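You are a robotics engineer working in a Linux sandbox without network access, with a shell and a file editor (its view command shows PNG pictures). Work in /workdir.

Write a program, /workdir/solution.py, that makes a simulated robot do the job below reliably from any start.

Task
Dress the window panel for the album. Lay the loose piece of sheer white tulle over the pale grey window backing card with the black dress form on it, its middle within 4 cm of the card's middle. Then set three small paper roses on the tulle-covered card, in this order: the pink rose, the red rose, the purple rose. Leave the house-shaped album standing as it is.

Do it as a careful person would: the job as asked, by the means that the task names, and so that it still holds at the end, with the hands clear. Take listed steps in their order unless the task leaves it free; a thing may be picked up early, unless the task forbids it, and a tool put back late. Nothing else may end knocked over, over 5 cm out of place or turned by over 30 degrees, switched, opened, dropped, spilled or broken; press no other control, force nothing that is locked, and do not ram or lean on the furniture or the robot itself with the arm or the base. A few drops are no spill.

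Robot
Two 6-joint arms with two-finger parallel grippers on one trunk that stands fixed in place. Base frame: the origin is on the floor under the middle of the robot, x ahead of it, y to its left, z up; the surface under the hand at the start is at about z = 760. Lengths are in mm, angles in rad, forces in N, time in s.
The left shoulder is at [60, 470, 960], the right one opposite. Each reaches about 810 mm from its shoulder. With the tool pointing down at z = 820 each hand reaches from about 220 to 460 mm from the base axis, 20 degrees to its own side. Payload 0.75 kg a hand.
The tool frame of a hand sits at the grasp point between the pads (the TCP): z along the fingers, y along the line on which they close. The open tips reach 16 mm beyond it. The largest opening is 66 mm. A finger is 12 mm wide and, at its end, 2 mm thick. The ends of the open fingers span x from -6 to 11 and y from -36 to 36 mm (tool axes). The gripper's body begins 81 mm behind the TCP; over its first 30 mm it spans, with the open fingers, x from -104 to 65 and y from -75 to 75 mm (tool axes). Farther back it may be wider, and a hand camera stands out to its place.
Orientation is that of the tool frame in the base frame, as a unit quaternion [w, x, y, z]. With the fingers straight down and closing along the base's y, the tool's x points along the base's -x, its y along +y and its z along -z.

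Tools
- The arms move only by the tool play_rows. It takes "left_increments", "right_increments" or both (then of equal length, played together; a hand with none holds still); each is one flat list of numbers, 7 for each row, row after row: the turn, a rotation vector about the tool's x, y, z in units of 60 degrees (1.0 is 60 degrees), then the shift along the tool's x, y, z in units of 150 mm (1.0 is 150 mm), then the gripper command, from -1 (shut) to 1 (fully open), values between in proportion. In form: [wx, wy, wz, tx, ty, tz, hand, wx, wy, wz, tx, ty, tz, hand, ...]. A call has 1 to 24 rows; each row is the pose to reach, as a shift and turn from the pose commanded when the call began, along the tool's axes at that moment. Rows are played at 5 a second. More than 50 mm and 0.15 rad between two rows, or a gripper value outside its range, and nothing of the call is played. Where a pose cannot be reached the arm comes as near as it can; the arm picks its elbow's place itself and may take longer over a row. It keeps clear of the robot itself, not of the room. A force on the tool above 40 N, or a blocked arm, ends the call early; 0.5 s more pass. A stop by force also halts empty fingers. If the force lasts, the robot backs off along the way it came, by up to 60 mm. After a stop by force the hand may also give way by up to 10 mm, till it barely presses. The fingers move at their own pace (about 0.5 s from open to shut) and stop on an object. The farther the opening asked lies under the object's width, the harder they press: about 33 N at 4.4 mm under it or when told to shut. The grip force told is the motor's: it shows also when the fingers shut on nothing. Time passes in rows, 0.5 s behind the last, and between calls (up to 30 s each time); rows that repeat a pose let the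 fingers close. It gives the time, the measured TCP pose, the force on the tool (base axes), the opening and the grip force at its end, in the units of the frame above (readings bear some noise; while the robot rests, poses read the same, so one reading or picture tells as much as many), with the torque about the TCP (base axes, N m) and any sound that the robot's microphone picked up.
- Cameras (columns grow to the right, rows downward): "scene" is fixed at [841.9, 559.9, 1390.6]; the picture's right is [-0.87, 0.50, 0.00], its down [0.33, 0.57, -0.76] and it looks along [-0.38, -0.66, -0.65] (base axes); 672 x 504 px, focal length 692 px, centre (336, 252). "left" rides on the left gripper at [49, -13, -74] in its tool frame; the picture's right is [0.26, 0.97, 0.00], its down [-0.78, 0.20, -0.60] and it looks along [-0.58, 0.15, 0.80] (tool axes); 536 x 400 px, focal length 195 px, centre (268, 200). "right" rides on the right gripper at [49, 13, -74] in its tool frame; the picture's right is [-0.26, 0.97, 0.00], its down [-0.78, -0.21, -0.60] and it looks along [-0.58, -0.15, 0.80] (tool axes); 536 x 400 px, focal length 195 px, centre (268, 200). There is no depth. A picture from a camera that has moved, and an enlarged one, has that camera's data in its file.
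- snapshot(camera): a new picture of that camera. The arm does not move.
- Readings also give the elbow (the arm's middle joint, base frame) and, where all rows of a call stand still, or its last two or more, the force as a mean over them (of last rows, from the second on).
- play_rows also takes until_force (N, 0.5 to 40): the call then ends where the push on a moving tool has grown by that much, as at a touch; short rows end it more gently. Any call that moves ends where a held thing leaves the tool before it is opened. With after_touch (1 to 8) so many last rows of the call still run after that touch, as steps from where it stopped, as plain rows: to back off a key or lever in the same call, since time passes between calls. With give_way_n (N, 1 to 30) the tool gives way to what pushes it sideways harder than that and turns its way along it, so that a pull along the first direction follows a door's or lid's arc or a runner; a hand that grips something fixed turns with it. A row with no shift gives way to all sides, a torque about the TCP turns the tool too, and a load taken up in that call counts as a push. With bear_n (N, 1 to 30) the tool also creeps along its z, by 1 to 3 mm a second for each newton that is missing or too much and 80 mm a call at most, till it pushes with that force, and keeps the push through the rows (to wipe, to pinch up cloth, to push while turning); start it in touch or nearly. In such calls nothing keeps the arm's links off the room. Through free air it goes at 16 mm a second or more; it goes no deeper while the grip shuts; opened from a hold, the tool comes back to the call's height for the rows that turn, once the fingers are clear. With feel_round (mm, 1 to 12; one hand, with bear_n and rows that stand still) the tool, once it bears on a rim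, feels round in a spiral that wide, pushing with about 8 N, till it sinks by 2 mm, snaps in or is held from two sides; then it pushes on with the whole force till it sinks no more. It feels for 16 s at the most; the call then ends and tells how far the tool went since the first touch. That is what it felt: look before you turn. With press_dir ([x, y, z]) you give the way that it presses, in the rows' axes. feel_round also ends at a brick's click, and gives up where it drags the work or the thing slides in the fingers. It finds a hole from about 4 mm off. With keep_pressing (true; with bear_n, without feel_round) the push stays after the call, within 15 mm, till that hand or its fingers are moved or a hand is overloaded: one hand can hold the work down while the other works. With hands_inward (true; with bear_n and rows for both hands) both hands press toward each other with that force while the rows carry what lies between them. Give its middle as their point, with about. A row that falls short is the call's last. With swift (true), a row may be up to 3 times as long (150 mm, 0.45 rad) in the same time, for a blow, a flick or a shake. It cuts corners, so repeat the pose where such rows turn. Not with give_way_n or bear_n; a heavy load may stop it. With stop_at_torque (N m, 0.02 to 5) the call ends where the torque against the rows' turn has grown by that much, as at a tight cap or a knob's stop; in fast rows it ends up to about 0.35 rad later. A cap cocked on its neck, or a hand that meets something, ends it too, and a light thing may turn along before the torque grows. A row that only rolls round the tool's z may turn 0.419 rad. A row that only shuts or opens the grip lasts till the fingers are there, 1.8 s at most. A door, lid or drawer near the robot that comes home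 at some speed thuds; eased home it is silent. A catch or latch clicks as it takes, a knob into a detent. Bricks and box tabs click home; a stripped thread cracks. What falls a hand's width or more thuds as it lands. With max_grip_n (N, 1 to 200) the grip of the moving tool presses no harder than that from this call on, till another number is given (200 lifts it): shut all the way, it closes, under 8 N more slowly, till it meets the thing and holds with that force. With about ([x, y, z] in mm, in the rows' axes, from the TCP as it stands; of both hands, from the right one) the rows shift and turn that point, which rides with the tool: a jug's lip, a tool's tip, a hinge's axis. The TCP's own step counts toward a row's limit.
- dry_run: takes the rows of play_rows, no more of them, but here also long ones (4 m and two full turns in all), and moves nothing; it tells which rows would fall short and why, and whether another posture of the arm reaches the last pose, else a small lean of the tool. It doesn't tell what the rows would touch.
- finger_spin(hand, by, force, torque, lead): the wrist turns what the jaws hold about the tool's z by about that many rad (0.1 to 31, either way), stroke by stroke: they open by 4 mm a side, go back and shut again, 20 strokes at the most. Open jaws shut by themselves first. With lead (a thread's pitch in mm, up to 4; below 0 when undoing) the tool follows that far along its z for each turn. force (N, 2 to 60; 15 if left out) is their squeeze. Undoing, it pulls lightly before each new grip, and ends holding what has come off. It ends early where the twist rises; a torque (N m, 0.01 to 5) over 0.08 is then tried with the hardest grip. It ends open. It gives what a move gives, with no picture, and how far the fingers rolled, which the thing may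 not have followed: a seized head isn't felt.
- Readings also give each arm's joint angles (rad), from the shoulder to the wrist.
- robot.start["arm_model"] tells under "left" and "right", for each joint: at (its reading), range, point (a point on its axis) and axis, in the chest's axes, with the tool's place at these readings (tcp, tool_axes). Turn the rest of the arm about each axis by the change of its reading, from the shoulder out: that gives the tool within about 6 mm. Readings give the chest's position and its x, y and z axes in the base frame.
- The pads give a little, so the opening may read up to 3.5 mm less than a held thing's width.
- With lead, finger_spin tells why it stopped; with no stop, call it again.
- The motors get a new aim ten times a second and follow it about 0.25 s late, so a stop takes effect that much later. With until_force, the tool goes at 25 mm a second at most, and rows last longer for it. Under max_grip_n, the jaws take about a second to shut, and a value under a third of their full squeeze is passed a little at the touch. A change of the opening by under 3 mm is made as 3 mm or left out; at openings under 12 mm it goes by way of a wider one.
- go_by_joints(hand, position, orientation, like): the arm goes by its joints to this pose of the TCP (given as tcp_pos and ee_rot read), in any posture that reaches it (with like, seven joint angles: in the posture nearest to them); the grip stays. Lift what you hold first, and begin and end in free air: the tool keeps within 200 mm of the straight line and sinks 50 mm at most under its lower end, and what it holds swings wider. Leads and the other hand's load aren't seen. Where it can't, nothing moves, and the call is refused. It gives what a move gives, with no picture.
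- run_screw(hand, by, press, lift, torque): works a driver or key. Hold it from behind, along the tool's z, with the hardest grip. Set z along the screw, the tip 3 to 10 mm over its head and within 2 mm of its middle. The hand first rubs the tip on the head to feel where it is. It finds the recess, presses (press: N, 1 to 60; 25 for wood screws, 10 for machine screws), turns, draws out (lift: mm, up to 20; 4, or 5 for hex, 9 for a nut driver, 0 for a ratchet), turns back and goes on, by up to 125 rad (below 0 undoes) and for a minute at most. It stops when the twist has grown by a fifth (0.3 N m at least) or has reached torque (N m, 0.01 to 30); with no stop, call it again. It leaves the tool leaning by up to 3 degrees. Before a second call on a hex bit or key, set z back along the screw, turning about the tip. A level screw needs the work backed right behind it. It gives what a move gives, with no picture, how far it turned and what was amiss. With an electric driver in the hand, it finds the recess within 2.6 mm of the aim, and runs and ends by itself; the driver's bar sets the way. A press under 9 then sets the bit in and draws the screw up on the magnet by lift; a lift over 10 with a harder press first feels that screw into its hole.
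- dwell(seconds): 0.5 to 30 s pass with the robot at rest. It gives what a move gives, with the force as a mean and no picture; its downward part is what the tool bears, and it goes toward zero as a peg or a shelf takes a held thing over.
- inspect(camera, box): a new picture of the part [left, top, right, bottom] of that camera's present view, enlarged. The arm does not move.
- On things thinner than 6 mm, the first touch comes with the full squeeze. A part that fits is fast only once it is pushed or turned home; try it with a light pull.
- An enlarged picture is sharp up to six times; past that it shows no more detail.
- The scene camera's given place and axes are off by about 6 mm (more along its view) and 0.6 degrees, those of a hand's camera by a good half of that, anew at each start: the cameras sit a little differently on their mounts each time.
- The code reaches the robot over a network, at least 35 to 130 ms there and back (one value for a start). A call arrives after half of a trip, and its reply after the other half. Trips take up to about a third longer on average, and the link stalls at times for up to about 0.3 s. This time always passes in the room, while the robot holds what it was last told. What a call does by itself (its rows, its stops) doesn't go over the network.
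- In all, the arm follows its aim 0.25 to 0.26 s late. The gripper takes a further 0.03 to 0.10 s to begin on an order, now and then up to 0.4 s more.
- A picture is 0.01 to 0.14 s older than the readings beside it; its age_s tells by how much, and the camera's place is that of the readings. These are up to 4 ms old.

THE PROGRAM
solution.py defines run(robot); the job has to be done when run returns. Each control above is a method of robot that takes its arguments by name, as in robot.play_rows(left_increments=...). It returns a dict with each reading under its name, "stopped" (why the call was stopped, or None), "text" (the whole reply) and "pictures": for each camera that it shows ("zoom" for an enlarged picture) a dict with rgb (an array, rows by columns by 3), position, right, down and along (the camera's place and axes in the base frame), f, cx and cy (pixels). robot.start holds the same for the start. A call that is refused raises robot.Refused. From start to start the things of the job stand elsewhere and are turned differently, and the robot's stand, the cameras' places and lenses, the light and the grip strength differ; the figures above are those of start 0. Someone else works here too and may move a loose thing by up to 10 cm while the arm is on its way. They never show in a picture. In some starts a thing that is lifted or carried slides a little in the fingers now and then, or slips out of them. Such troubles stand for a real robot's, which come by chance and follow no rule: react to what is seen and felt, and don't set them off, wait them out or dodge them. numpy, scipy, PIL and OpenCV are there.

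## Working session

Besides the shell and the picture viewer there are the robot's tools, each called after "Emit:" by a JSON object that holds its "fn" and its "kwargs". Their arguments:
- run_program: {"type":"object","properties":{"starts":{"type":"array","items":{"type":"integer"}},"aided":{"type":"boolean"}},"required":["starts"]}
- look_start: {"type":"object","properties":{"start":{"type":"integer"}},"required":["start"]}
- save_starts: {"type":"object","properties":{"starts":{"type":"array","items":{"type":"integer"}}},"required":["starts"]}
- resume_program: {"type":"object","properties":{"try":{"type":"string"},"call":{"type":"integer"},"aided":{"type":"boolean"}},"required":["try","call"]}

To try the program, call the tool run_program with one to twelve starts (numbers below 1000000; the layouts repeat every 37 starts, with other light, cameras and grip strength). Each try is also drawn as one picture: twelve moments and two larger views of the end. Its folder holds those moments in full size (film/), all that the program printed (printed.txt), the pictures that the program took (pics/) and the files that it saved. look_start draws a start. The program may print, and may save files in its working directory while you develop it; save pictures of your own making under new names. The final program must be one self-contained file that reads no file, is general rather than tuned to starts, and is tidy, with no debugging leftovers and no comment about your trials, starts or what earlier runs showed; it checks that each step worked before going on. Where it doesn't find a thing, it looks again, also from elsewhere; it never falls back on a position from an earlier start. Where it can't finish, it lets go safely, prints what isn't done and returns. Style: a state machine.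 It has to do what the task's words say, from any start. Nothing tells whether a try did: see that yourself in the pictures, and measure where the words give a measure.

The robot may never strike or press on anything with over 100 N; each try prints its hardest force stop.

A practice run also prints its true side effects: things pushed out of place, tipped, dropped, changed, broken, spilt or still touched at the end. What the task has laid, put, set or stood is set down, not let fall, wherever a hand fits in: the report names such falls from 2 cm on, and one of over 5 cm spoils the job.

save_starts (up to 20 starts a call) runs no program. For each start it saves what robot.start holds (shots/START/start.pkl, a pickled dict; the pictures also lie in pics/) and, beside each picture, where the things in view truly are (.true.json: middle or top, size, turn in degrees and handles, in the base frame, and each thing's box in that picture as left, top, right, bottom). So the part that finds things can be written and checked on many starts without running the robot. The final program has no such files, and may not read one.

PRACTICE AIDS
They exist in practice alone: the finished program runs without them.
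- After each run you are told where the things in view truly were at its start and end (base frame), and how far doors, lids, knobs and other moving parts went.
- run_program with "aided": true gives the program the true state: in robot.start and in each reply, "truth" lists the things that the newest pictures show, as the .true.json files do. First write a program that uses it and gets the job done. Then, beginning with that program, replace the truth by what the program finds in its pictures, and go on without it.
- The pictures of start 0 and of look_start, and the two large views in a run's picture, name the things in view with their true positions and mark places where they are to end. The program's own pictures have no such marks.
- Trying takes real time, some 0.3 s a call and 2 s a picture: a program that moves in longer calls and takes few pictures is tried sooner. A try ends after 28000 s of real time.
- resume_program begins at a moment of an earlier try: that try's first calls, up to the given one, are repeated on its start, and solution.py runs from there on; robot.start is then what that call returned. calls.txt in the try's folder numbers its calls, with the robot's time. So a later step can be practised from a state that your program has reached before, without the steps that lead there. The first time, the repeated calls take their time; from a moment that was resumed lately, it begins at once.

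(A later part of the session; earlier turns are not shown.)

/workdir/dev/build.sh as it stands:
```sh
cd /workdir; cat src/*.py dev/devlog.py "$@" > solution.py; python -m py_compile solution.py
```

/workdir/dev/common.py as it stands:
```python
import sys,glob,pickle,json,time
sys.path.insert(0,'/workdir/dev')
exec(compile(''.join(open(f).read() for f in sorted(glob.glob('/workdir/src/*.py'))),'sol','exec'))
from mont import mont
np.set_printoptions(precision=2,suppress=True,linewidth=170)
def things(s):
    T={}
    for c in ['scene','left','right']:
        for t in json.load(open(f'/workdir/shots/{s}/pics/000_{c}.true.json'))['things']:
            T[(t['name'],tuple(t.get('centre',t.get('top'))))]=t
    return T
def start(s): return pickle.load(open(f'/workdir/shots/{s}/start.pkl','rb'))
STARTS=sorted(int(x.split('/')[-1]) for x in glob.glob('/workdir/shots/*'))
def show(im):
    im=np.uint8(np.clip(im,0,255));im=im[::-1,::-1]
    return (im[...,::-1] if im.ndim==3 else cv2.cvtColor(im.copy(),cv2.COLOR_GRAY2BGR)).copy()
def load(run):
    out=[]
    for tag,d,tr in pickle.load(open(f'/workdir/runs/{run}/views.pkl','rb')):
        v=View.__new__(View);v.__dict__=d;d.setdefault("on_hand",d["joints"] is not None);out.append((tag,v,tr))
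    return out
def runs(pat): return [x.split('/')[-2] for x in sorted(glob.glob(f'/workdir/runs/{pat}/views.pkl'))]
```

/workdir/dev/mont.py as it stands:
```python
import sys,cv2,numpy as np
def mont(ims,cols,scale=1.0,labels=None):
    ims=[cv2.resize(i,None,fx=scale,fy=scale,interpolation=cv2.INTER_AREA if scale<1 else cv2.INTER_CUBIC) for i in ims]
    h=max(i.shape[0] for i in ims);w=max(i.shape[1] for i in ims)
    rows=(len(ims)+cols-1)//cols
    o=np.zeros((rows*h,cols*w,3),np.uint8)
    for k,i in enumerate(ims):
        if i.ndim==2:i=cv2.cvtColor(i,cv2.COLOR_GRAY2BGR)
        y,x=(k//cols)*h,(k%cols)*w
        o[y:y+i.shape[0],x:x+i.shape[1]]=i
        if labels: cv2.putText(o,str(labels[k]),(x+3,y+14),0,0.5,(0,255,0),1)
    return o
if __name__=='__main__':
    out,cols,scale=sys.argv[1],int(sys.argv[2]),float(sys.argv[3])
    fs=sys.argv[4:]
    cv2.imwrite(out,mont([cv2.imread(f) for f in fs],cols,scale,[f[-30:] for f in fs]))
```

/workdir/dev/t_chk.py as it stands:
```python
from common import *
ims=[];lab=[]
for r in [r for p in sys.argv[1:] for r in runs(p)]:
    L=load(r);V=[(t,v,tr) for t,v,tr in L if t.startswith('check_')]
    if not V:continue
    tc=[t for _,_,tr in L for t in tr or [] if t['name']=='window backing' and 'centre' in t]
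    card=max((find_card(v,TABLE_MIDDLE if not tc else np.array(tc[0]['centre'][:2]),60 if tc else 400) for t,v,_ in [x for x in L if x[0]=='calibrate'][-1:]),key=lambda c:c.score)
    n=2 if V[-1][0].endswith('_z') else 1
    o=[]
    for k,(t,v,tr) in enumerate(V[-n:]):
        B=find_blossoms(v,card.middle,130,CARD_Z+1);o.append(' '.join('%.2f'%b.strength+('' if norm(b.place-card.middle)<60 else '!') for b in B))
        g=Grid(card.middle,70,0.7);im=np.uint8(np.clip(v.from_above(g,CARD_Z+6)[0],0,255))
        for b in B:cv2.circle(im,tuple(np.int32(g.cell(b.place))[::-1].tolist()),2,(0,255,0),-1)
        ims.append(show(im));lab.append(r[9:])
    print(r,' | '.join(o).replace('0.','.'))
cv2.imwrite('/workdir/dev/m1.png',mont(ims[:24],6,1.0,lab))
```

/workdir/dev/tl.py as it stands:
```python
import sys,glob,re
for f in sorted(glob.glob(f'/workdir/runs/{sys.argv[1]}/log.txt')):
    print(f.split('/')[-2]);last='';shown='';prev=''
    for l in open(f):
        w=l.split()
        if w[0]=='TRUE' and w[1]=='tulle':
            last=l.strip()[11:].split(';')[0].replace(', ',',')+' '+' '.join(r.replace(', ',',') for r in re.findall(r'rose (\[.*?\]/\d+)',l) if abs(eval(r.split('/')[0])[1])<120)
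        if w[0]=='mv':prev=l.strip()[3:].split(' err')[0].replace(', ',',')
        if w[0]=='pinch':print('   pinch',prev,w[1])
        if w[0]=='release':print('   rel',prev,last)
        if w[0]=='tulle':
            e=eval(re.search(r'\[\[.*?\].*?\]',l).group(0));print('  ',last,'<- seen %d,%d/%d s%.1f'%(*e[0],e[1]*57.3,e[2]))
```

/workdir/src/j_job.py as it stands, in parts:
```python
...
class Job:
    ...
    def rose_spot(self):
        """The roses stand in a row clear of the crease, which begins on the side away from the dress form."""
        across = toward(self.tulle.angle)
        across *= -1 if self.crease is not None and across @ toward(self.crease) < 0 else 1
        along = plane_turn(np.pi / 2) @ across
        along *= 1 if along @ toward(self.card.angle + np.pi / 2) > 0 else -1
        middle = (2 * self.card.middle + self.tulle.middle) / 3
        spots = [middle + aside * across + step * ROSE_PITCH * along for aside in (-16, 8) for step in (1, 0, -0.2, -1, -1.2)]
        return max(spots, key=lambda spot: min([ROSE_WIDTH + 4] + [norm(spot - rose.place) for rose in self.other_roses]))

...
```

Emit:
{"fn": "run_program", "kwargs": {"starts": [90,91,93,96,97,99,101], "aided": true}}

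```text
start 90: the program ran to its end; ended at 268 s after 176 calls; force stops 0; side effects: none; picture: runs/027_start90/film.png
truly, at the start (base frame, mm): tulle piece middle [304.0, -33.0, 763.0], its own corners [[258.0, 21.0, 760.0], [266.0, -86.0, 760.0], [348.0, -86.0, 760.0], [340.0, 21.0, 760.0]], 100% lying open; window backing top [467.0, -28.0, 763.0], turned -92.0 degrees; paper rose middle [363.0, 275.0, 764.0], turned -63.0 degrees; paper rose middle [589.0, 214.0, 764.0], turned -121.0 degrees; paper rose middle [478.0, 306.0, 764.0], turned 61.0 degrees; mini album middle [607.0, -309.0, 866.0], turned 161.0 degrees; window backing middle [467.0, -28.0, 762.0], turned -90.0 degrees; small tulle bow middle [588.0, -252.0, 969.0], its own corners [[613.0, -254.0, 995.0], [593.0, -248.0, 999.0], [571.0, -236.0, 994.0], [622.0, -259.0, 987.0]], 23% lying open; craft mat top [527.0, -118.0, 761.0], turned -90.0 degrees; album cover middle [632.0, -263.0, 860.0], turned to 24.8 degrees (shut 0.0, open 255.0); flowered album page middle [615.0, -295.0, 850.0], turned to 9.6 degrees (shut 0.0, open 255.0); dotted album page middle [607.0, -311.0, 850.0], turned to 2.8 degrees (shut 0.0, open 255.0); striped album page middle [621.0, -292.0, 847.0], turned to 8.5 degrees (shut 0.0, open 255.0); large tulle bow knot middle [662.0, -298.0, 954.0], turned to -0.2 degrees (shut 0.0, open 188.0); large tulle bow middle [669.0, -291.0, 956.0], its own corners [[618.0, -265.0, 946.0], [682.0, -294.0, 978.0], [698.0, -297.0, 923.0], [718.0, -314.0, 932.0]], 32% lying open; card tag middle [758.0, 180.0, 761.0], turned -92.0 degrees
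truly, at the end (base frame, mm): tulle piece middle [473.0, -33.0, 766.0], its own corners [[430.0, 24.0, 763.0], [438.0, -84.0, 763.0], [506.0, -91.0, 767.0], [513.0, 17.0, 763.0]], 100% lying open; window backing top [467.0, -28.0, 763.0], turned -92.0 degrees; paper rose middle [453.0, -9.0, 769.0], turned 20.0 degrees; paper rose middle [457.0, -40.0, 768.0], turned -140.0 degrees; paper rose middle [457.0, -63.0, 767.0], turned 159.0 degrees; mini album middle [607.0, -309.0, 866.0], turned 161.0 degrees; album twine middle [513.0, -262.0, 861.0]; small tulle bow middle [588.0, -252.0, 969.0], its own corners [[613.0, -254.0, 995.0], [593.0, -247.0, 999.0], [571.0, -236.0, 994.0], [622.0, -259.0, 987.0]], 23% lying open; striped photo flap middle [569.0, -291.0, 826.0], turned to 0.0 degrees (shut 0.0, open 165.0); dotted album page middle [607.0, -311.0, 850.0], turned to 2.8 degrees (shut 0.0, open 255.0); large tulle bow knot middle [662.0, -298.0, 954.0], turned to -0.2 degrees (shut 0.0, open 188.0); flowered album page middle [615.0, -295.0, 850.0], turned to 9.6 degrees (shut 0.0, open 255.0); striped album page middle [621.0, -292.0, 847.0], turned to 8.4 degrees (shut 0.0, open 255.0); large tulle bow middle [669.0, -291.0, 956.0], its own corners [[618.0, -264.0, 946.0], [682.0, -294.0, 978.0], [698.0, -297.0, 923.0], [718.0, -314.0, 932.0]], 32% lying open; album cover middle [632.0, -263.0, 860.0], turned to 24.8 degrees (shut 0.0, open 255.0)
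truly, parts that move: album cover turns from 0 (shut) to 255 (open) degrees: 24.8 at the start, 24.8 to 24.8 on the way, 24.8 at the end; flowered album page turns from 0 (shut) to 255 (open) degrees: 9.6 at the start, 9.6 to 9.6 on the way, 9.6 at the end; dotted album page turns from 0 (shut) to 255 (open) degrees: 2.8 at the start, 2.8 to 2.8 on the way, 2.8 at the end; striped album page turns from 0 (shut) to 255 (open) degrees: 8.5 at the start, 8.4 to 8.5 on the way, 8.4 at the end; large tulle bow knot turns from 0 (shut) to 188 (open) degrees: -0.2 at the start, -0.2 to -0.2 on the way, -0.2 at the end; striped photo flap turns from 0 (shut) to 165 (open) degrees: 0 at the start, 0 to 0 on the way, 0 at the end; small tulle bow knot turns from 0 (shut) to 188 (open) degrees: -0.1 at the start, -0.1 to -0.1 on the way, -0.1 at the end; desk lamp head turns from 0 (shut) to 50 (open) degrees: 0 at the start, 0 to 0 on the way, 0 at the end

start 91: the program ran to its end; ended at 254 s after 162 calls; force stops 0; side effects: none; picture: runs/027_start91/film.png
truly, at the start (base frame, mm): tulle piece middle [304.0, -33.0, 763.0], its own corners [[258.0, 21.0, 760.0], [266.0, -86.0, 760.0], [348.0, -86.0, 760.0], [340.0, 21.0, 760.0]], 100% lying open; window backing top [467.0, -28.0, 763.0], turned -92.0 degrees; paper rose middle [443.0, 296.0, 764.0], turned -7.0 degrees; paper rose middle [643.0, 186.0, 764.0], turned -37.0 degrees; paper rose middle [381.0, 166.0, 764.0], turned 173.0 degrees; mini album middle [624.0, -279.0, 866.0], turned -60.0 degrees; large tulle bow middle [565.0, -251.0, 955.0], its own corners [[587.0, -305.0, 946.0], [557.0, -242.0, 977.0], [548.0, -228.0, 923.0], [544.0, -202.0, 932.0]], 31% lying open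; large tulle bow knot middle [575.0, -251.0, 954.0], turned to -0.8 degrees (shut 0.0, open 188.0); album cover middle [575.0, -298.0, 860.0], turned to 24.8 degrees (shut 0.0, open 255.0); small tulle bow middle [601.0, -335.0, 969.0], its own corners [[583.0, -317.0, 995.0], [594.0, -335.0, 998.0], [603.0, -357.0, 994.0], [579.0, -307.0, 987.0]], 24% lying open; small tulle bow knot middle [605.0, -333.0, 954.0], turned to -0.5 degrees (shut 0.0, open 188.0); striped album page middle [602.0, -282.0, 847.0], turned to 8.5 degrees (shut 0.0, open 255.0); flowered album page middle [609.0, -284.0, 850.0], turned to 9.6 degrees (shut 0.0, open 255.0); dotted album page middle [625.0, -277.0, 850.0], turned to 2.7 degrees (shut 0.0, open 255.0); window backing middle [467.0, -28.0, 762.0], turned -90.0 degrees; craft mat top [527.0, -118.0, 761.0], turned -90.0 degrees
truly, at the end (base frame, mm): tulle piece middle [474.0, -27.0, 765.0], its own corners [[421.0, 20.0, 764.0], [446.0, -85.0, 763.0], [521.0, -76.0, 762.0], [503.0, 30.0, 764.0]], 100% lying open; window backing top [467.0, -28.0, 763.0], turned -92.0 degrees; paper rose middle [448.0, -2.0, 768.0], turned -14.0 degrees; paper rose middle [451.0, -27.0, 768.0], turned -53.0 degrees; paper rose middle [457.0, -54.0, 768.0], turned -160.0 degrees; mini album middle [624.0, -279.0, 866.0], turned -60.0 degrees; small tulle bow middle [601.0, -335.0, 969.0], its own corners [[583.0, -317.0, 995.0], [594.0, -335.0, 998.0], [603.0, -357.0, 994.0], [579.0, -307.0, 987.0]], 23% lying open; small tulle bow knot middle [605.0, -333.0, 954.0], turned to -0.5 degrees (shut 0.0, open 188.0); large tulle bow middle [565.0, -251.0, 955.0], its own corners [[587.0, -305.0, 946.0], [557.0, -242.0, 977.0], [548.0, -228.0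, 923.0], [544.0, -202.0, 932.0]], 31% lying open; large tulle bow knot middle [575.0, -251.0, 954.0], turned to -0.8 degrees (shut 0.0, open 188.0); album cover middle [575.0, -298.0, 860.0], turned to 24.9 degrees (shut 0.0, open 255.0); striped album page middle [602.0, -282.0, 847.0], turned to 8.3 degrees (shut 0.0, open 255.0); flowered album page middle [609.0, -284.0, 850.0], turned to 9.6 degrees (shut 0.0, open 255.0); dotted album page middle [625.0, -277.0, 850.0], turned to 2.6 degrees (shut 0.0, open 255.0); card tag middle [585.0, -242.0, 825.0], turned -70.0 degrees
truly, parts that move: large tulle bow knot turns from 0 (shut) to 188 (open) degrees: -0.8 at the start, -0.8 to -0.8 on the way, -0.8 at the end; album cover turns from 0 (shut) to 255 (open) degrees: 24.8 at the start, 24.8 to 24.9 on the way, 24.9 at the end; small tulle bow knot turns from 0 (shut) to 188 (open) degrees: -0.5 at the start, -0.5 to -0.5 on the way, -0.5 at the end; striped album page turns from 0 (shut) to 255 (open) degrees: 8.5 at the start, 8.3 to 8.5 on the way, 8.3 at the end; flowered album page turns from 0 (shut) to 255 (open) degrees: 9.6 at the start, 9.6 to 9.6 on the way, 9.6 at the end; dotted album page turns from 0 (shut) to 255 (open) degrees: 2.7 at the start, 2.6 to 2.7 on the way, 2.6 at the end; desk lamp head turns from 0 (shut) to 50 (open) degrees: 0 at the start, 0 to 0 on the way, 0 at the end

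start 93: the program ran to its end; ended at 222 s after 150 calls; force stops 0; side effects: none; picture: runs/027_start93/film.png
truly, at the start (base frame, mm): tulle piece middle [304.0, 17.0, 763.0], its own corners [[258.0, 71.0, 760.0], [266.0, -36.0, 760.0], [348.0, -36.0, 760.0], [340.0, 71.0, 760.0]], 100% lying open; window backing top [467.0, 22.0, 763.0], turned -92.0 degrees; paper rose middle [342.0, 284.0, 764.0], turned 15.0 degrees; paper rose middle [594.0, 240.0, 764.0], turned -159.0 degrees; paper rose middle [356.0, 199.0, 764.0], turned -36.0 degrees; mini album middle [659.0, -123.0, 866.0], turned -100.0 degrees; window backing middle [467.0, 22.0, 762.0], turned -90.0 degrees; small tulle bow middle [606.0, -152.0, 969.0], its own corners [[604.0, -127.0, 995.0], [600.0, -147.0, 999.0], [593.0, -170.0, 994.0], [607.0, -117.0, 987.0]], 23% lying open; large tulle bow middle [631.0, -65.0, 956.0], its own corners [[613.0, -120.0, 946.0], [632.0, -52.0, 978.0], [632.0, -36.0, 923.0], [646.0, -14.0, 932.0]], 31% lying open; album cover middle [609.0, -106.0, 860.0], turned to 24.8 degrees (shut 0.0, open 255.0); craft mat top [527.0, -68.0, 761.0], turned -90.0 degrees; striped album page middle [640.0, -112.0, 847.0], turned to 8.5 degrees (shut 0.0, open 255.0); dotted album page middle [661.0, -123.0, 850.0], turned to 2.8 degrees (shut 0.0, open 255.0); card tag middle [758.0, 230.0, 761.0], turned -92.0 degrees; card tag middle [762.0, 155.0, 761.0], turned -87.0 degrees; card tag middle [763.0, 306.0, 761.0], turned -86.0 degrees
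truly, at the end (base frame, mm): tulle piece middle [480.0, 24.0, 766.0], its own corners [[441.0, 83.0, 764.0], [441.0, -25.0, 763.0], [511.0, -34.0, 768.0], [523.0, 71.0, 762.0]], 99% lying open; window backing top [467.0, 22.0, 763.0], turned -92.0 degrees; paper rose middle [462.0, 51.0, 768.0], turned 102.0 degrees; paper rose middle [453.0, 25.0, 768.0], turned 171.0 degrees; paper rose middle [449.0, -4.0, 768.0], turned 5.0 degrees; mini album middle [659.0, -123.0, 866.0], turned -100.0 degrees; small tulle bow middle [606.0, -152.0, 969.0], its own corners [[604.0, -127.0, 995.0], [600.0, -147.0, 999.0], [593.0, -170.0, 994.0], [607.0, -117.0, 987.0]], 23% lying open; small tulle bow knot middle [610.0, -153.0, 954.0], turned to -0.2 degrees (shut 0.0, open 188.0)
truly, parts that move: album cover turns from 0 (shut) to 255 (open) degrees: 24.8 at the start, 24.8 to 24.8 on the way, 24.8 at the end; striped album page turns from 0 (shut) to 255 (open) degrees: 8.5 at the start, 8.5 to 8.5 on the way, 8.5 at the end; dotted album page turns from 0 (shut) to 255 (open) degrees: 2.8 at the start, 2.8 to 2.8 on the way, 2.8 at the end; flowered album page turns from 0 (shut) to 255 (open) degrees: 9.6 at the start, 9.6 to 9.6 on the way, 9.6 at the end; small tulle bow knot turns from 0 (shut) to 188 (open) degrees: -0.2 at the start, -0.2 to -0.2 on the way, -0.2 at the end; large tulle bow knot turns from 0 (shut) to 188 (open) degrees: -0.3 at the start, -0.3 to -0.3 on the way, -0.3 at the end; desk lamp head turns from 0 (shut) to 50 (open) degrees: 0 at the start, 0 to 0 on the way, 0 at the end

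start 96: the program ran to its end; ended at 229 s after 153 calls; force stops 0; side effects: none; picture: runs/027_start96/film.png
truly, at the start (base frame, mm): tulle piece middle [304.0, 17.0, 763.0], its own corners [[258.0, 71.0, 760.0], [266.0, -36.0, 760.0], [348.0, -36.0, 760.0], [340.0, 71.0, 760.0]], 100% lying open; window backing top [467.0, 22.0, 763.0], turned -92.0 degrees; paper rose middle [445.0, 264.0, 764.0], turned 136.0 degrees; paper rose middle [611.0, 216.0, 764.0], turned -11.0 degrees; paper rose middle [272.0, 211.0, 764.0], turned 149.0 degrees; mini album middle [512.0, -246.0, 866.0], turned -160.0 degrees; small tulle bow middle [461.0, -214.0, 969.0], its own corners [[482.0, -200.0, 995.0], [462.0, -207.0, 999.0], [438.0, -212.0, 994.0], [492.0, -198.0, 987.0]], 23% lying open; small tulle bow knot middle [462.0, -218.0, 954.0], turned to -0.0 degrees (shut 0.0, open 188.0); album twine middle [410.0, -269.0, 861.0]; album cover middle [502.0, -194.0, 860.0], turned to 24.8 degrees (shut 0.0, open 255.0); large tulle bow knot middle [548.0, -203.0, 954.0], turned to -0.1 degrees (shut 0.0, open 188.0); large tulle bow middle [549.0, -193.0, 956.0], its own corners [[492.0, -205.0, 946.0], [560.0, -187.0, 978.0], [575.0, -180.0, 924.0], [601.0, -180.0, 932.0]], 34% lying open; flowered album page middle [510.0, -230.0, 850.0], turned to 9.6 degrees (shut 0.0, open 255.0); striped album page middle [512.0, -224.0, 847.0], turned to 8.4 degrees (shut 0.0, open 255.0); dotted album page middle [513.0, -247.0, 850.0], turned to 2.7 degrees (shut 0.0, open 255.0); craft mat top [527.0, -68.0, 761.0], turned -90.0 degrees
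truly, at the end (base frame, mm): tulle piece middle [480.0, 24.0, 766.0], its own corners [[440.0, 83.0, 764.0], [441.0, -25.0, 763.0], [511.0, -34.0, 768.0], [522.0, 71.0, 762.0]], 98% lying open; window backing top [467.0, 22.0, 763.0], turned -92.0 degrees; paper rose middle [461.0, 53.0, 768.0], turned 148.0 degrees; paper rose middle [452.0, 30.0, 768.0], turned -56.0 degrees; paper rose middle [452.0, -8.0, 767.0], turned -110.0 degrees; mini album middle [512.0, -246.0, 866.0], turned -160.0 degrees; album twine middle [410.0, -269.0, 861.0]; small tulle bow middle [461.0, -214.0, 969.0], its own corners [[482.0, -200.0, 995.0], [462.0, -207.0, 999.0], [438.0, -212.0, 994.0], [492.0, -198.0, 987.0]], 23% lying open; dotted album page middle [513.0, -247.0, 850.0], turned to 2.7 degrees (shut 0.0, open 255.0); large tulle bow knot middle [548.0, -203.0, 954.0], turned to -0.1 degrees (shut 0.0, open 188.0); flowered album page middle [510.0, -230.0, 850.0], turned to 9.6 degrees (shut 0.0, open 255.0); striped album page middle [512.0, -224.0, 847.0], turned to 8.4 degrees (shut 0.0, open 255.0); large tulle bow middle [549.0, -193.0, 956.0], its own corners [[492.0, -205.0, 946.0], [560.0, -187.0, 978.0], [575.0, -180.0, 924.0], [601.0, -180.0, 932.0]], 34% lying open; album cover middle [502.0, -194.0, 860.0], turned to 24.8 degrees (shut 0.0, open 255.0)
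truly, parts that move: small tulle bow knot turns from 0 (shut) to 188 (open) degrees: -0 at the start, -0 to -0 on the way, -0 at the end; album cover turns from 0 (shut) to 255 (open) degrees: 24.8 at the start, 24.8 to 24.8 on the way, 24.8 at the end; large tulle bow knot turns from 0 (shut) to 188 (open) degrees: -0.1 at the start, -0.1 to -0.1 on the way, -0.1 at the end; flowered album page turns from 0 (shut) to 255 (open) degrees: 9.6 at the start, 9.6 to 9.6 on the way, 9.6 at the end; striped album page turns from 0 (shut) to 255 (open) degrees: 8.4 at the start, 8.4 to 8.4 on the way, 8.4 at the end; dotted album page turns from 0 (shut) to 255 (open) degrees: 2.7 at the start, 2.7 to 2.7 on the way, 2.7 at the end; desk lamp head turns from 0 (shut) to 50 (open) degrees: 0 at the start, 0 to 0 on the way, 0 at the end

start 97: the program ran to its end; ended at 293 s after 194 calls; force stops 0; side effects: none; picture: runs/027_start97/film.png
truly, at the start (base frame, mm): tulle piece middle [304.0, 17.0, 763.0], its own corners [[258.0, 71.0, 760.0], [266.0, -36.0, 760.0], [348.0, -36.0, 760.0], [340.0, 71.0, 760.0]], 100% lying open; window backing top [467.0, 22.0, 763.0], turned -92.0 degrees; paper rose middle [310.0, 268.0, 764.0], turned 131.0 degrees; paper rose middle [540.0, 374.0, 764.0], turned 160.0 degrees; paper rose middle [395.0, 334.0, 764.0], turned 128.0 degrees; mini album middle [517.0, -255.0, 865.0], turned 13.0 degrees; large tulle bow middle [474.0, -304.0, 955.0], its own corners [[532.0, -300.0, 946.0], [462.0, -309.0, 977.0], [447.0, -314.0, 923.0], [421.0, -310.0, 931.0]], 33% lying open; dotted album page middle [516.0, -253.0, 850.0], turned to 1.4 degrees (shut 0.0, open 255.0); small tulle bow middle [564.0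, -294.0, 969.0], its own corners [[541.0, -306.0, 994.0], [562.0, -301.0, 998.0], [586.0, -299.0, 994.0], [531.0, -307.0, 986.0]], 23% lying open; small tulle bow knot middle [564.0, -290.0, 953.0], turned to -0.1 degrees (shut 0.0, open 188.0); flowered album page middle [517.0, -271.0, 850.0], turned to 9.3 degrees (shut 0.0, open 255.0); striped album page middle [514.0, -276.0, 847.0], turned to 8.0 degrees (shut 0.0, open 255.0); album cover middle [521.0, -307.0, 859.0], turned to 24.3 degrees (shut 0.0, open 255.0); window backing middle [467.0, 22.0, 762.0], turned -90.0 degrees; craft mat top [527.0, -68.0, 761.0], turned -90.0 degrees; card tag middle [758.0, 230.0, 761.0], turned -92.0 degrees
truly, at the end (base frame, mm): tulle piece middle [458.0, 33.0, 767.0], its own corners [[426.0, 96.0, 763.0], [411.0, -11.0, 763.0], [488.0, -26.0, 771.0], [502.0, 73.0, 764.0]], 99% lying open; window backing top [467.0, 22.0, 763.0], turned -92.0 degrees; paper rose middle [458.0, 59.0, 768.0], turned -142.0 degrees; paper rose middle [451.0, 30.0, 768.0], turned 132.0 degrees; paper rose middle [444.0, 0.0, 768.0], turned -163.0 degrees; mini album middle [517.0, -255.0, 865.0], turned 13.0 degrees; large tulle bow middle [474.0, -304.0, 955.0], its own corners [[532.0, -300.0, 945.0], [462.0, -309.0, 977.0], [447.0, -314.0, 923.0], [421.0, -310.0, 931.0]], 33% lying open; small tulle bow middle [564.0, -294.0, 969.0], its own corners [[541.0, -306.0, 994.0], [562.0, -301.0, 998.0], [586.0, -299.0, 994.0], [531.0, -307.0, 986.0]], 23% lying open; album cover middle [521.0, -307.0, 859.0], turned to 24.4 degrees (shut 0.0, open 255.0); striped album page middle [514.0, -277.0, 847.0], turned to 7.9 degrees (shut 0.0, open 255.0); flowered album page middle [517.0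, -271.0, 850.0], turned to 9.3 degrees (shut 0.0, open 255.0); dotted album page middle [516.0, -253.0, 850.0], turned to 1.3 degrees (shut 0.0, open 255.0)
truly, parts that move: dotted album page turns from 0 (shut) to 255 (open) degrees: 1.4 at the start, 1.3 to 1.4 on the way, 1.3 at the end; small tulle bow knot turns from 0 (shut) to 188 (open) degrees: -0.1 at the start, -0.1 to -0.1 on the way, -0.1 at the end; flowered album page turns from 0 (shut) to 255 (open) degrees: 9.3 at the start, 9.3 to 9.3 on the way, 9.3 at the end; striped album page turns from 0 (shut) to 255 (open) degrees: 8 at the start, 7.9 to 8 on the way, 7.9 at the end; album cover turns from 0 (shut) to 255 (open) degrees: 24.3 at the start, 24.3 to 24.4 on the way, 24.4 at the end; desk lamp head turns from 0 (shut) to 50 (open) degrees: 0 at the start, 0 to 0 on the way, 0 at the end

start 99: the program ran to its end; ended at 247 s after 173 calls; force stops 0; side effects: none; picture: runs/027_start99/film.png
truly, at the start (base frame, mm): tulle piece middle [304.0, 17.0, 763.0], its own corners [[258.0, 71.0, 760.0], [266.0, -36.0, 760.0], [348.0, -36.0, 760.0], [340.0, 71.0, 760.0]], 100% lying open; window backing top [467.0, 22.0, 763.0], turned -92.0 degrees; paper rose middle [377.0, 290.0, 764.0], turned 19.0 degrees; paper rose middle [612.0, 216.0, 764.0], turned 164.0 degrees; paper rose middle [382.0, 200.0, 764.0], turned -159.0 degrees; mini album middle [604.0, -233.0, 866.0], turned -121.0 degrees; small tulle bow middle [545.0, -240.0, 969.0], its own corners [[552.0, -216.0, 995.0], [541.0, -234.0, 999.0], [526.0, -253.0, 994.0], [558.0, -208.0, 987.0]], 23% lying open; small tulle bow knot middle [548.0, -243.0, 954.0], turned to -0.2 degrees (shut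 0.0, open 188.0); album cover middle [564.0, -199.0, 860.0], turned to 24.8 degrees (shut 0.0, open 255.0); large tulle bow middle [600.0, -168.0, 956.0], its own corners [[563.0, -213.0, 946.0], [605.0, -156.0, 978.0], [611.0, -142.0, 923.0], [632.0, -125.0, 932.0]], 34% lying open; large tulle bow knot middle [605.0, -177.0, 954.0], turned to -0.3 degrees (shut 0.0, open 188.0); album twine middle [539.0, -315.0, 861.0]; striped album page middle [591.0, -216.0, 847.0], turned to 8.5 degrees (shut 0.0, open 255.0); flowered album page middle [593.0, -222.0, 850.0], turned to 9.6 degrees (shut 0.0, open 255.0); window backing middle [467.0, 22.0, 762.0], turned -90.0 degrees; craft mat top [527.0, -68.0, 761.0], turned -90.0 degrees
truly, at the end (base frame, mm): tulle piece middle [475.0, 22.0, 768.0], its own corners [[434.0, 80.0, 765.0], [436.0, -28.0, 763.0], [515.0, -33.0, 771.0], [515.0, 70.0, 771.0]], 100% lying open; window backing top [467.0, 22.0, 763.0], turned -92.0 degrees; paper rose middle [464.0, 45.0, 770.0], turned 98.0 degrees; paper rose middle [455.0, 13.0, 768.0], turned 136.0 degrees; paper rose middle [449.0, -13.0, 768.0], turned -129.0 degrees; mini album middle [604.0, -233.0, 866.0], turned -121.0 degrees; album twine middle [539.0, -315.0, 861.0]; small tulle bow middle [545.0, -240.0, 969.0], its own corners [[552.0, -216.0, 995.0], [541.0, -234.0, 999.0], [526.0, -253.0, 994.0], [558.0, -208.0, 987.0]], 23% lying open; small tulle bow knot middle [548.0, -243.0, 954.0], turned to -0.2 degrees (shut 0.0, open 188.0); window frame middle [554.0, 605.0, 761.0], turned -93.0 degrees; album cover middle [564.0, -199.0, 860.0], turned to 24.9 degrees (shut 0.0, open 255.0); flowered album page middle [593.0, -222.0, 850.0], turned to 9.6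 degrees (shut 0.0, open 255.0); large tulle bow knot middle [605.0, -177.0, 954.0], turned to -0.3 degrees (shut 0.0, open 188.0); dotted album page middle [606.0, -233.0, 850.0], turned to 2.7 degrees (shut 0.0, open 255.0); striped album page middle [591.0, -216.0, 847.0], turned to 8.4 degrees (shut 0.0, open 255.0); large tulle bow middle [600.0, -168.0, 956.0], its own corners [[563.0, -213.0, 946.0], [605.0, -156.0, 978.0], [611.0, -141.0, 923.0], [632.0, -125.0, 932.0]], 34% lying open
truly, parts that move: small tulle bow knot turns from 0 (shut) to 188 (open) degrees: -0.2 at the start, -0.2 to -0.2 on the way, -0.2 at the end; album cover turns from 0 (shut) to 255 (open) degrees: 24.8 at the start, 24.8 to 24.9 on the way, 24.9 at the end; large tulle bow knot turns from 0 (shut) to 188 (open) degrees: -0.3 at the start, -0.3 to -0.3 on the way, -0.3 at the end; striped album page turns from 0 (shut) to 255 (open) degrees: 8.5 at the start, 8.4 to 8.5 on the way, 8.4 at the end; flowered album page turns from 0 (shut) to 255 (open) degrees: 9.6 at the start, 9.6 to 9.6 on the way, 9.6 at the end; dotted album page turns from 0 (shut) to 255 (open) degrees: 2.7 at the start, 2.7 to 2.7 on the way, 2.7 at the end; desk lamp head turns from 0 (shut) to 50 (open) degrees: 0 at the start, 0 to 0 on the way, 0 at the end

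start 101: the program ran to its end; ended at 228 s after 148 calls; force stops 0; side effects: none; picture: runs/027_start101/film.png
truly, at the start (base frame, mm): tulle piece middle [304.0, 17.0, 763.0], its own corners [[258.0, 71.0, 760.0], [266.0, -36.0, 760.0], [348.0, -36.0, 760.0], [340.0, 71.0, 760.0]], 100% lying open; window backing top [467.0, 22.0, 763.0], turned -92.0 degrees; paper rose middle [417.0, 217.0, 764.0], turned 88.0 degrees; paper rose middle [611.0, 319.0, 764.0], turned -75.0 degrees; paper rose middle [439.0, 274.0, 764.0], turned -72.0 degrees; mini album middle [618.0, -126.0, 866.0], turned -163.0 degrees; small tulle bow middle [569.0, -91.0, 969.0], its own corners [[590.0, -78.0, 995.0], [571.0, -84.0, 999.0], [546.0, -88.0, 994.0], [601.0, -76.0, 987.0]], 23% lying open; window backing middle [467.0, 22.0, 762.0], turned -90.0 degrees; striped photo flap middle [577.0, -133.0, 826.0], turned to 0.0 degrees (shut 0.0, open 165.0); album cover middle [611.0, -74.0, 860.0], turned to 24.8 degrees (shut 0.0, open 255.0); large tulle bow knot middle [656.0, -85.0, 954.0], turned to -0.3 degrees (shut 0.0, open 188.0); craft mat top [527.0, -68.0, 761.0], turned -90.0 degrees; flowered album page middle [617.0, -110.0, 850.0], turned to 9.6 degrees (shut 0.0, open 255.0); large tulle bow middle [658.0, -75.0, 956.0], its own corners [[601.0, -84.0, 946.0], [669.0, -70.0, 978.0], [684.0, -63.0, 923.0], [711.0, -65.0, 932.0]], 32% lying open; dotted album page middle [619.0, -127.0, 850.0], turned to 2.8 degrees (shut 0.0, open 255.0); striped album page middle [619.0, -104.0, 847.0], turned to 8.4 degrees (shut 0.0, open 255.0)
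truly, at the end (base frame, mm): tulle piece middle [465.0, 26.0, 766.0], its own corners [[436.0, 90.0, 764.0], [417.0, -16.0, 763.0], [490.0, -35.0, 773.0], [514.0, 65.0, 763.0]], 100% lying open; window backing top [467.0, 22.0, 763.0], turned -92.0 degrees; paper rose middle [457.0, 52.0, 768.0], turned 114.0 degrees; paper rose middle [451.0, 26.0, 768.0], turned -103.0 degrees; paper rose middle [445.0, -2.0, 767.0], turned -70.0 degrees; mini album middle [618.0, -126.0, 866.0], turned -163.0 degrees; album twine middle [515.0, -143.0, 861.0]
truly, parts that move: striped photo flap turns from 0 (shut) to 165 (open) degrees: 0 at the start, 0 to 0 on the way, 0 at the end; album cover turns from 0 (shut) to 255 (open) degrees: 24.8 at the start, 24.8 to 24.9 on the way, 24.9 at the end; large tulle bow knot turns from 0 (shut) to 188 (open) degrees: -0.3 at the start, -0.3 to -0.3 on the way, -0.3 at the end; flowered album page turns from 0 (shut) to 255 (open) degrees: 9.6 at the start, 9.6 to 9.6 on the way, 9.6 at the end; dotted album page turns from 0 (shut) to 255 (open) degrees: 2.8 at the start, 2.7 to 2.8 on the way, 2.7 at the end; striped album page turns from 0 (shut) to 255 (open) degrees: 8.4 at the start, 8.3 to 8.4 on the way, 8.3 at the end; small tulle bow knot turns from 0 (shut) to 188 (open) degrees: -0.2 at the start, -0.2 to -0.2 on the way, -0.2 at the end; desk lamp head turns from 0 (shut) to 50 (open) degrees: 0 at the start, 0 to 0 on the way, 0 at the end
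```

```bash
cd /workdir; python dev/brief.py '027*'; python dev/tl.py '027*' | grep -E '^0| rel ' | sed -E 's/.*(top [0-9]+).* (\[[^ ]*)$/\1 \2/' | tr '\n' ' '; cd dev; python t_chk.py '027*'
```

```text
027_start101  LA CAL t13/-47 (452 T) t17/-48 ST LT (s0.73 d164) PT (1.5 z761.77) LAY LT (s2.14 d2) SORT ? ?  PICK g19.5 SET r772.74 CHK (s1.95 d2)  PICK g19.3 SET r771.3 CHK (s1.77 d2)  PICK g19.3 SET r773.11 CHK (s1.5 d2)  | maxerr [4, 4, 4]  

027_start90  LA CAL t1/-51 (445 T) t3/-51 ST LT (s0.83 d164) PT (0.0 z761.06) LT (s0.74 d155) PT (1.8 z761.13) LAY LT (s2.1 d16) SORT ? ?  PICK g18.7 SET r772.1 CHK (s2.07 d15)  PICK g19.5 SET r772.32 CHK (s1.53 d11)  PICK PICK g19.0 SET r772.48 CHK (s1.31 d11)  | maxerr [6, 4, 8]  

027_start91  LA CAL t1/-50 (438 T) t1/-50 ST LT (s0.71 d164) PT (1.5 z760.99) LAY LT (s2.29 d4) SORT ? ?  PICK FIND ?  PICK g18.9 SET r771.37 CHK (s2.01 d6)  PICK g18.7 SET r771.11 CHK (s1.85 d6)  PICK g18.9 SET r772.65 CHK (s1.32 d6)  | maxerr [4, 4, 9]  

027_start93  LA CAL t58/-47 (461 T) t58/-47 ST LT (s0.71 d164) PT (1.5 z761.6) LAY LT (s2.27 d5) SORT ? ?  PICK g18.8 SET r770.67 CHK (s2.04 d7)  PICK g19.4 SET r771.17 CHK (s1.87 d7)  PICK g19.4 SET r771.58 CHK (s1.49 d7)  | maxerr [3, 4, 6]  

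027_start96  LA CAL t21/-47 (457 T) t25/-47 ST LT (s0.66 d164) PT (1.6 z760.9) LAY LT (s2.25 d4) SORT ? ?  PICK g19.4 SET r773.35 CHK (s1.99 d9)  PICK PICK g18.7 SET r771.44 CHK (s1.91 d9)  PICK g19.3 SET r772.39 CHK (s1.44 d9)  | maxerr [4, 2, 6]  

027_start97  LA CAL t36/-47 (444 T) t36/-47 ST LT (s0.74 d164) PT (0.0 z761.55) LT (s0.72 d153) PT (0.0 z761.78) LT (s0.54 d150) PT (1.6 z761.55) LAY LT (s1.77 d11) SORT ? ?  PICK g19.4 SET r772.33 CHK (s1.58 d13)  PICK g19.2 SET r773.36 CHK (s1.44 d13)  PICK g19.2 SET r771.57 CHK (s1.14 d13)  | maxerr [5, 6, 7]  

027_start99  LA CAL t3/-47 (449 T) t6/-47 ST LT (s0.69 d164) PT (0.0 z761.56) LT (s0.7 d155) PT (1.6 z761.87) LAY LT (s2.36 d7) SORT ? ?  PICK g18.9 SET r772.63 CHK (s2.12 d7)  PICK g19.5 SET r770.26 CHK (s1.62 d7)  PICK g19.0 SET r771.03 CHK (s1.35 d7)  | maxerr [4, 3, 7]  

027_start101 top 783 [457,53,777]/4 top 781 [451,27,774]/1 top 780 [445,-2,776]/4 027_start90 top 785 [454,-8,776]/0 top 784 [457,-40,774]/1 top 781 [457,-63,776]/1 027_start91 top 774 [448,-3,774]/0 top 773 [452,-27,774]/0 top 773 [457,-54,775]/4 027_start93 top 782 [462,51,774]/8 top 781 [453,25,774]/1 top 780 [449,-3,775]/5 027_start96 top 782 [460,53,777]/4 top 781 [453,30,775]/1 top 780 [452,-8,776]/1 027_start97 top 782 [458,58,776]/1 top 781 [450,30,776]/4 top 779 [444,1,774]/1 027_start99 top 779 [466,45,776]/1 top 775 [455,13,773]/0 top 775 [450,-11,773]/13 027_start101 .77 .34 .25 | .82 .40 .31
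027_start90 .80 .35 .30 | .82 .38 .31
027_start91 .66 .26 .23 | .84 .37 .34
027_start93 .79 .29 .26 | .76 .45 .33
027_start96 .79 .29 .22 | .82 .44 .32
027_start97 .62 .25 .21 | .71 .42 .31 .14
027_start99 .70 .31 .24 | .62 .42 .29 .15! .14! .12!
```

View /workdir/dev/m1.png

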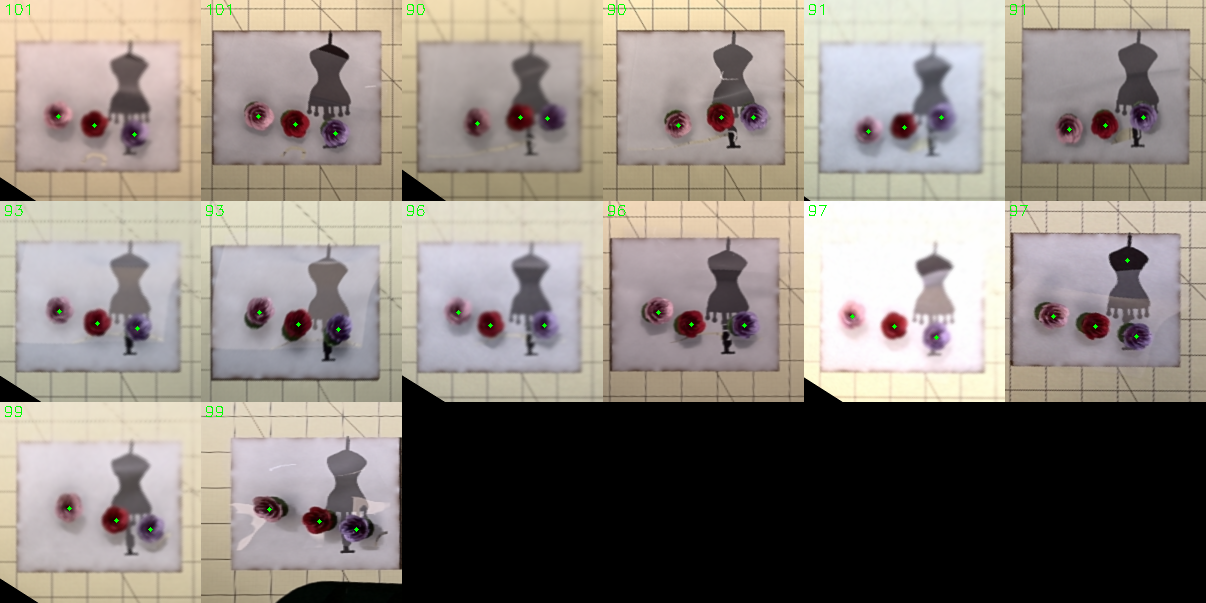

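```bash
cd /workdir; grep -H halted runs/0[12]*/log.txt | cut -c6-330 | tail -20; sed -i 's/for aside in (-16, 8)/for aside in (-13, 11)/' src/j_job.py
```

```text
011_start4/log.txt:halted ['chest axes: [[1.0, 0.0, 0.0], [0.0, 1.0, 0.0], [0.0, 0.0, 1.0]]', 'stopped in row 5 (left hand): the held thing left the tool; the commanded pose is now the measured one']
011_start4/log.txt:halted ['chest axes: [[1.0, 0.0, 0.0], [0.0, 1.0, 0.0], [0.0, 0.0, 1.0]]', 'stopped in row 8 (left hand): the held thing left the tool; the commanded pose is now the measured one']
011_start7/log.txt:halted ['chest position: [0.2, -0.1, 959.9]', 'chest axes: [[1.0, 0.0, 0.0], [0.0, 1.0, 0.0], [0.0, 0.0, 1.0]]']
011_start7/log.txt:halted ['chest position: [0.2, -0.1, 959.9]', 'chest axes: [[1.0, 0.0, 0.0], [0.0, 1.0, 0.0], [0.0, 0.0, 1.0]]']
011_start7/log.txt:halted ['chest position: [0.2, -0.1, 959.9]', 'chest axes: [[1.0, 0.0, 0.0], [0.0, 1.0, 0.0], [0.0, 0.0, 1.0]]']
011_start7/log.txt:halted ['chest position: [0.2, -0.1, 959.9]', 'chest axes: [[1.0, 0.0, 0.0], [0.0, 1.0, 0.0], [0.0, 0.0, 1.0]]']
013_start18/log.txt:halted ['chest axes: [[1.0, 0.0, 0.0], [0.0, 1.0, 0.0], [0.0, 0.0, 1.0]]', 'stopped in row 4 (left hand): the held thing left the tool; the commanded pose is now the measured one']
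018_start61/log.txt:halted ['chest axes: [[1.0, 0.0, 0.0], [0.0, 1.0, 0.0], [0.0, 0.0, 1.0]]', 'stopped in row 4 (left hand): the held thing left the tool; the commanded pose is now the measured one']
```

Emit:
{"fn": "look_start", "kwargs": {"start": 32}}

```text
clock: 0.0
left_tcp_pos: [313.4, 441.4, 959.1]
left_ee_rot: [-0.004, 0.0, 1.0, 0.0]
left_force: [-0.8, 1.1, 0.6]
left_torque: [-0.01, 0.0, 0.02]
left_gripper_width: 65.9
left_grasp_force: 0.1
left_joint angles: [0.112, -0.274, 0.0, 2.206, 0.002, 1.218, 0.11]
left_elbow: [36.0, 473.1, 1265.1]
right_tcp_pos: [499.7, -469.5, 952.8]
right_ee_rot: [-0.006, 0.0, 1.0, -0.001]
right_force: [-1.1, -0.4, 0.2]
right_torque: [0.05, 0.04, 0.01]
right_gripper_width: 65.9
right_grasp_force: 0.0
right_joint angles: [0.002, 0.321, 0.0, 1.496, -0.002, 1.337, 0.0]
right_elbow: [210.9, -470.0, 1226.0]
chest position: [-0.1, 0.4, 960.0]
chest axes: [[1.0, 0.0, 0.0], [0.0, 1.0, 0.0], [0.0, 0.0, 1.0]]
pictures: runs/028_start32/pics/000_scene.png, runs/028_start32/pics/000_right.png, runs/028_start32/pics/000_left.png
```

View /workdir/runs/028_start32/pics/000_scene.png

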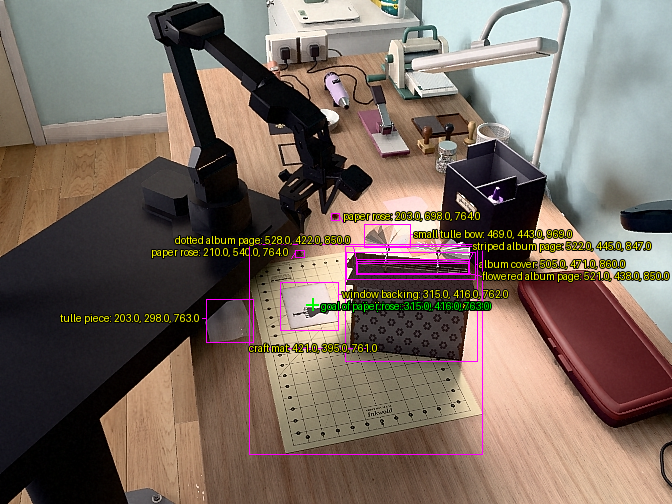

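```bash
cd /workdir/dev; python - <<'E'
from common import *
print(STARTS)
for s in [s for s in STARTS if s%37 in(2,32,7,14)]:
    print(s,[(k[0],k[1],t.get('turn')) for k,t in things(s).items() if k[0] in('paper rose','tulle piece','window backing','mini album')])
for r in ['019_start32','009_start2']:
    S=set()
    try:
        for _,_,tr in load(r):
            for t in tr or []:
                if t['name'] in('paper rose','tulle piece','window backing','mini album'):S.add((t['name'],tuple(t.get('centre',t.get('top')))))
    except Exception as e:print(e)
    print(r,S)
E
python brief.py '011_start4'; python brief.py '013_start18'; python brief.py '018_start61'
```

```text
[0, 1, 2, 3, 4, 5, 6, 7, 8, 9, 10, 11, 12, 13, 14, 15, 16, 17, 18, 19, 20, 21, 22, 23, 24, 25, 26, 27, 28, 29, 30, 31, 32, 33, 34, 35, 36, 37, 39, 76]
2 [('tulle piece', (203.0, 298.0, 763.0), None), ('window backing', (315.0, 416.0, 763.0), None), ('paper rose', (81.0, 730.0, 764.0), None), ('mini album', (606.0, 344.0, 866.0), None), ('window backing', (315.0, 416.0, 762.0), None)]
7 [('tulle piece', (298.0, -203.0, 763.0), None), ('window backing', (416.0, -315.0, 763.0), None), ('paper rose', (404.0, -127.0, 764.0), None), ('paper rose', (736.0, -213.0, 764.0), None), ('paper rose', (580.0, -75.0, 764.0), None), ('mini album', (378.0, -567.0, 866.0), None), ('window backing', (416.0, -315.0, 762.0), None)]
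14 [('tulle piece', (298.0, -203.0, 763.0), None), ('window backing', (416.0, -315.0, 763.0), None), ('paper rose', (552.0, -78.0, 764.0), None), ('paper rose', (740.0, -252.0, 764.0), None), ('paper rose', (600.0, -120.0, 764.0), None), ('mini album', (298.0, -552.0, 866.0), None), ('window backing', (416.0, -315.0, 762.0), None)]
32 [('tulle piece', (203.0, 298.0, 763.0), None), ('window backing', (315.0, 416.0, 763.0), None), ('paper rose', (210.0, 540.0, 764.0), None), ('paper rose', (203.0, 698.0, 764.0), None), ('mini album', (527.0, 423.0, 866.0), None), ('window backing', (315.0, 416.0, 762.0), None)]
39 [('tulle piece', (203.0, 298.0, 763.0), None), ('window backing', (315.0, 416.0, 763.0), None), ('paper rose', (81.0, 730.0, 764.0), None), ('mini album', (606.0, 344.0, 866.0), None), ('window backing', (315.0, 416.0, 762.0), None)]
76 [('tulle piece', (203.0, 298.0, 763.0), None), ('window backing', (315.0, 416.0, 763.0), None), ('paper rose', (81.0, 730.0, 764.0), None), ('mini album', (606.0, 344.0, 866.0), None), ('window backing', (315.0, 416.0, 762.0), None)]
019_start32 {('tulle piece', (203.0, 298.0, 763.0)), ('window backing', (315.0, 416.0, 763.0)), ('mini album', (527.0, 423.0, 866.0)), ('paper rose', (203.0, 698.0, 764.0)), ('paper rose', (210.0, 540.0, 764.0)), ('window backing', (315.0, 416.0, 762.0))}
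too many values to unpack (expected 3)
009_start2 set()
013_start18  LA CAL t1/-45 (315 F) t1/-45 ST LT (s0.71 d163) PT (1.6 z761.7) HALT[stopped in row 4 (left hand): the held thing left the tool; the commanded pose is now the ] LT (s0.69 d162) PT (0.6 z761.87) LT (s0.47 d154) PT (1.6 z761.97) LAY LT (s0.94 d38) PT (0.0 z764.45) LT (s0.84 d22) FIND ? ? PICK g18.9 SET r771.21 check_rose FIND ? ? ? ? ? PICK g19.2 SET r768.65 check_rose FIND ? ? PICK g19.2 SET r769.65 check_rose | maxerr [5, 5, 12]  

018_start61  LA CAL t6/-47 (444 T) t6/-47 ST LT (s0.7 d164) PT (2.4 z760.63) LAY LT (s1.53 d19) SORT ? ? ? ? ? ? ? ? ? PICK g19.2 SET r769.72 CHK PICK PICK g18.9 SET r768.7 CHK FIND ? PICK g17.1 SET r769.53 CHK PICK g18.9 SET r769.04 CHK PICK g19.2 SET r768.82 CHK PICK g19.6 SET r768.61 CHK PICK g18.9 SET r768.11 CHK PICK g0.0 PICK g15.7 HALT[stopped in row 4 (left hand): the held thing left the tool; the commanded pose is now the ] PICK | maxerr [4, 6, 10] Not done: set the pink rose, set the red rose, set the purple rose (the step 'pick rose' keeps failing). 
Traceback (most recent call last):
  File "/workdir/dev/brief.py", line 15, in <module>
    elif w[0]=='mv':errs.append(eval(re.search(r'err (\[.*?\])',l).group(1)))
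                                ~~~~^^^^^^^^^^^^^^^^^^^^^^^^^^^^^^^^^^^^^^^^
  File "<string>", line 1
    [-0.2 -0.6  0.3]
     ^^^^^^^^^^^^^^
SyntaxError: invalid syntax. Perhaps you forgot a comma?
```

```bash
cd /workdir; grep -E 'STATE|halted' runs/011_start4/log.txt | cut -c1-22 | tr '\n' ' '; sh dev/build.sh
```

```text
halted ['chest axes: [ halted ['chest axes: [ 
```

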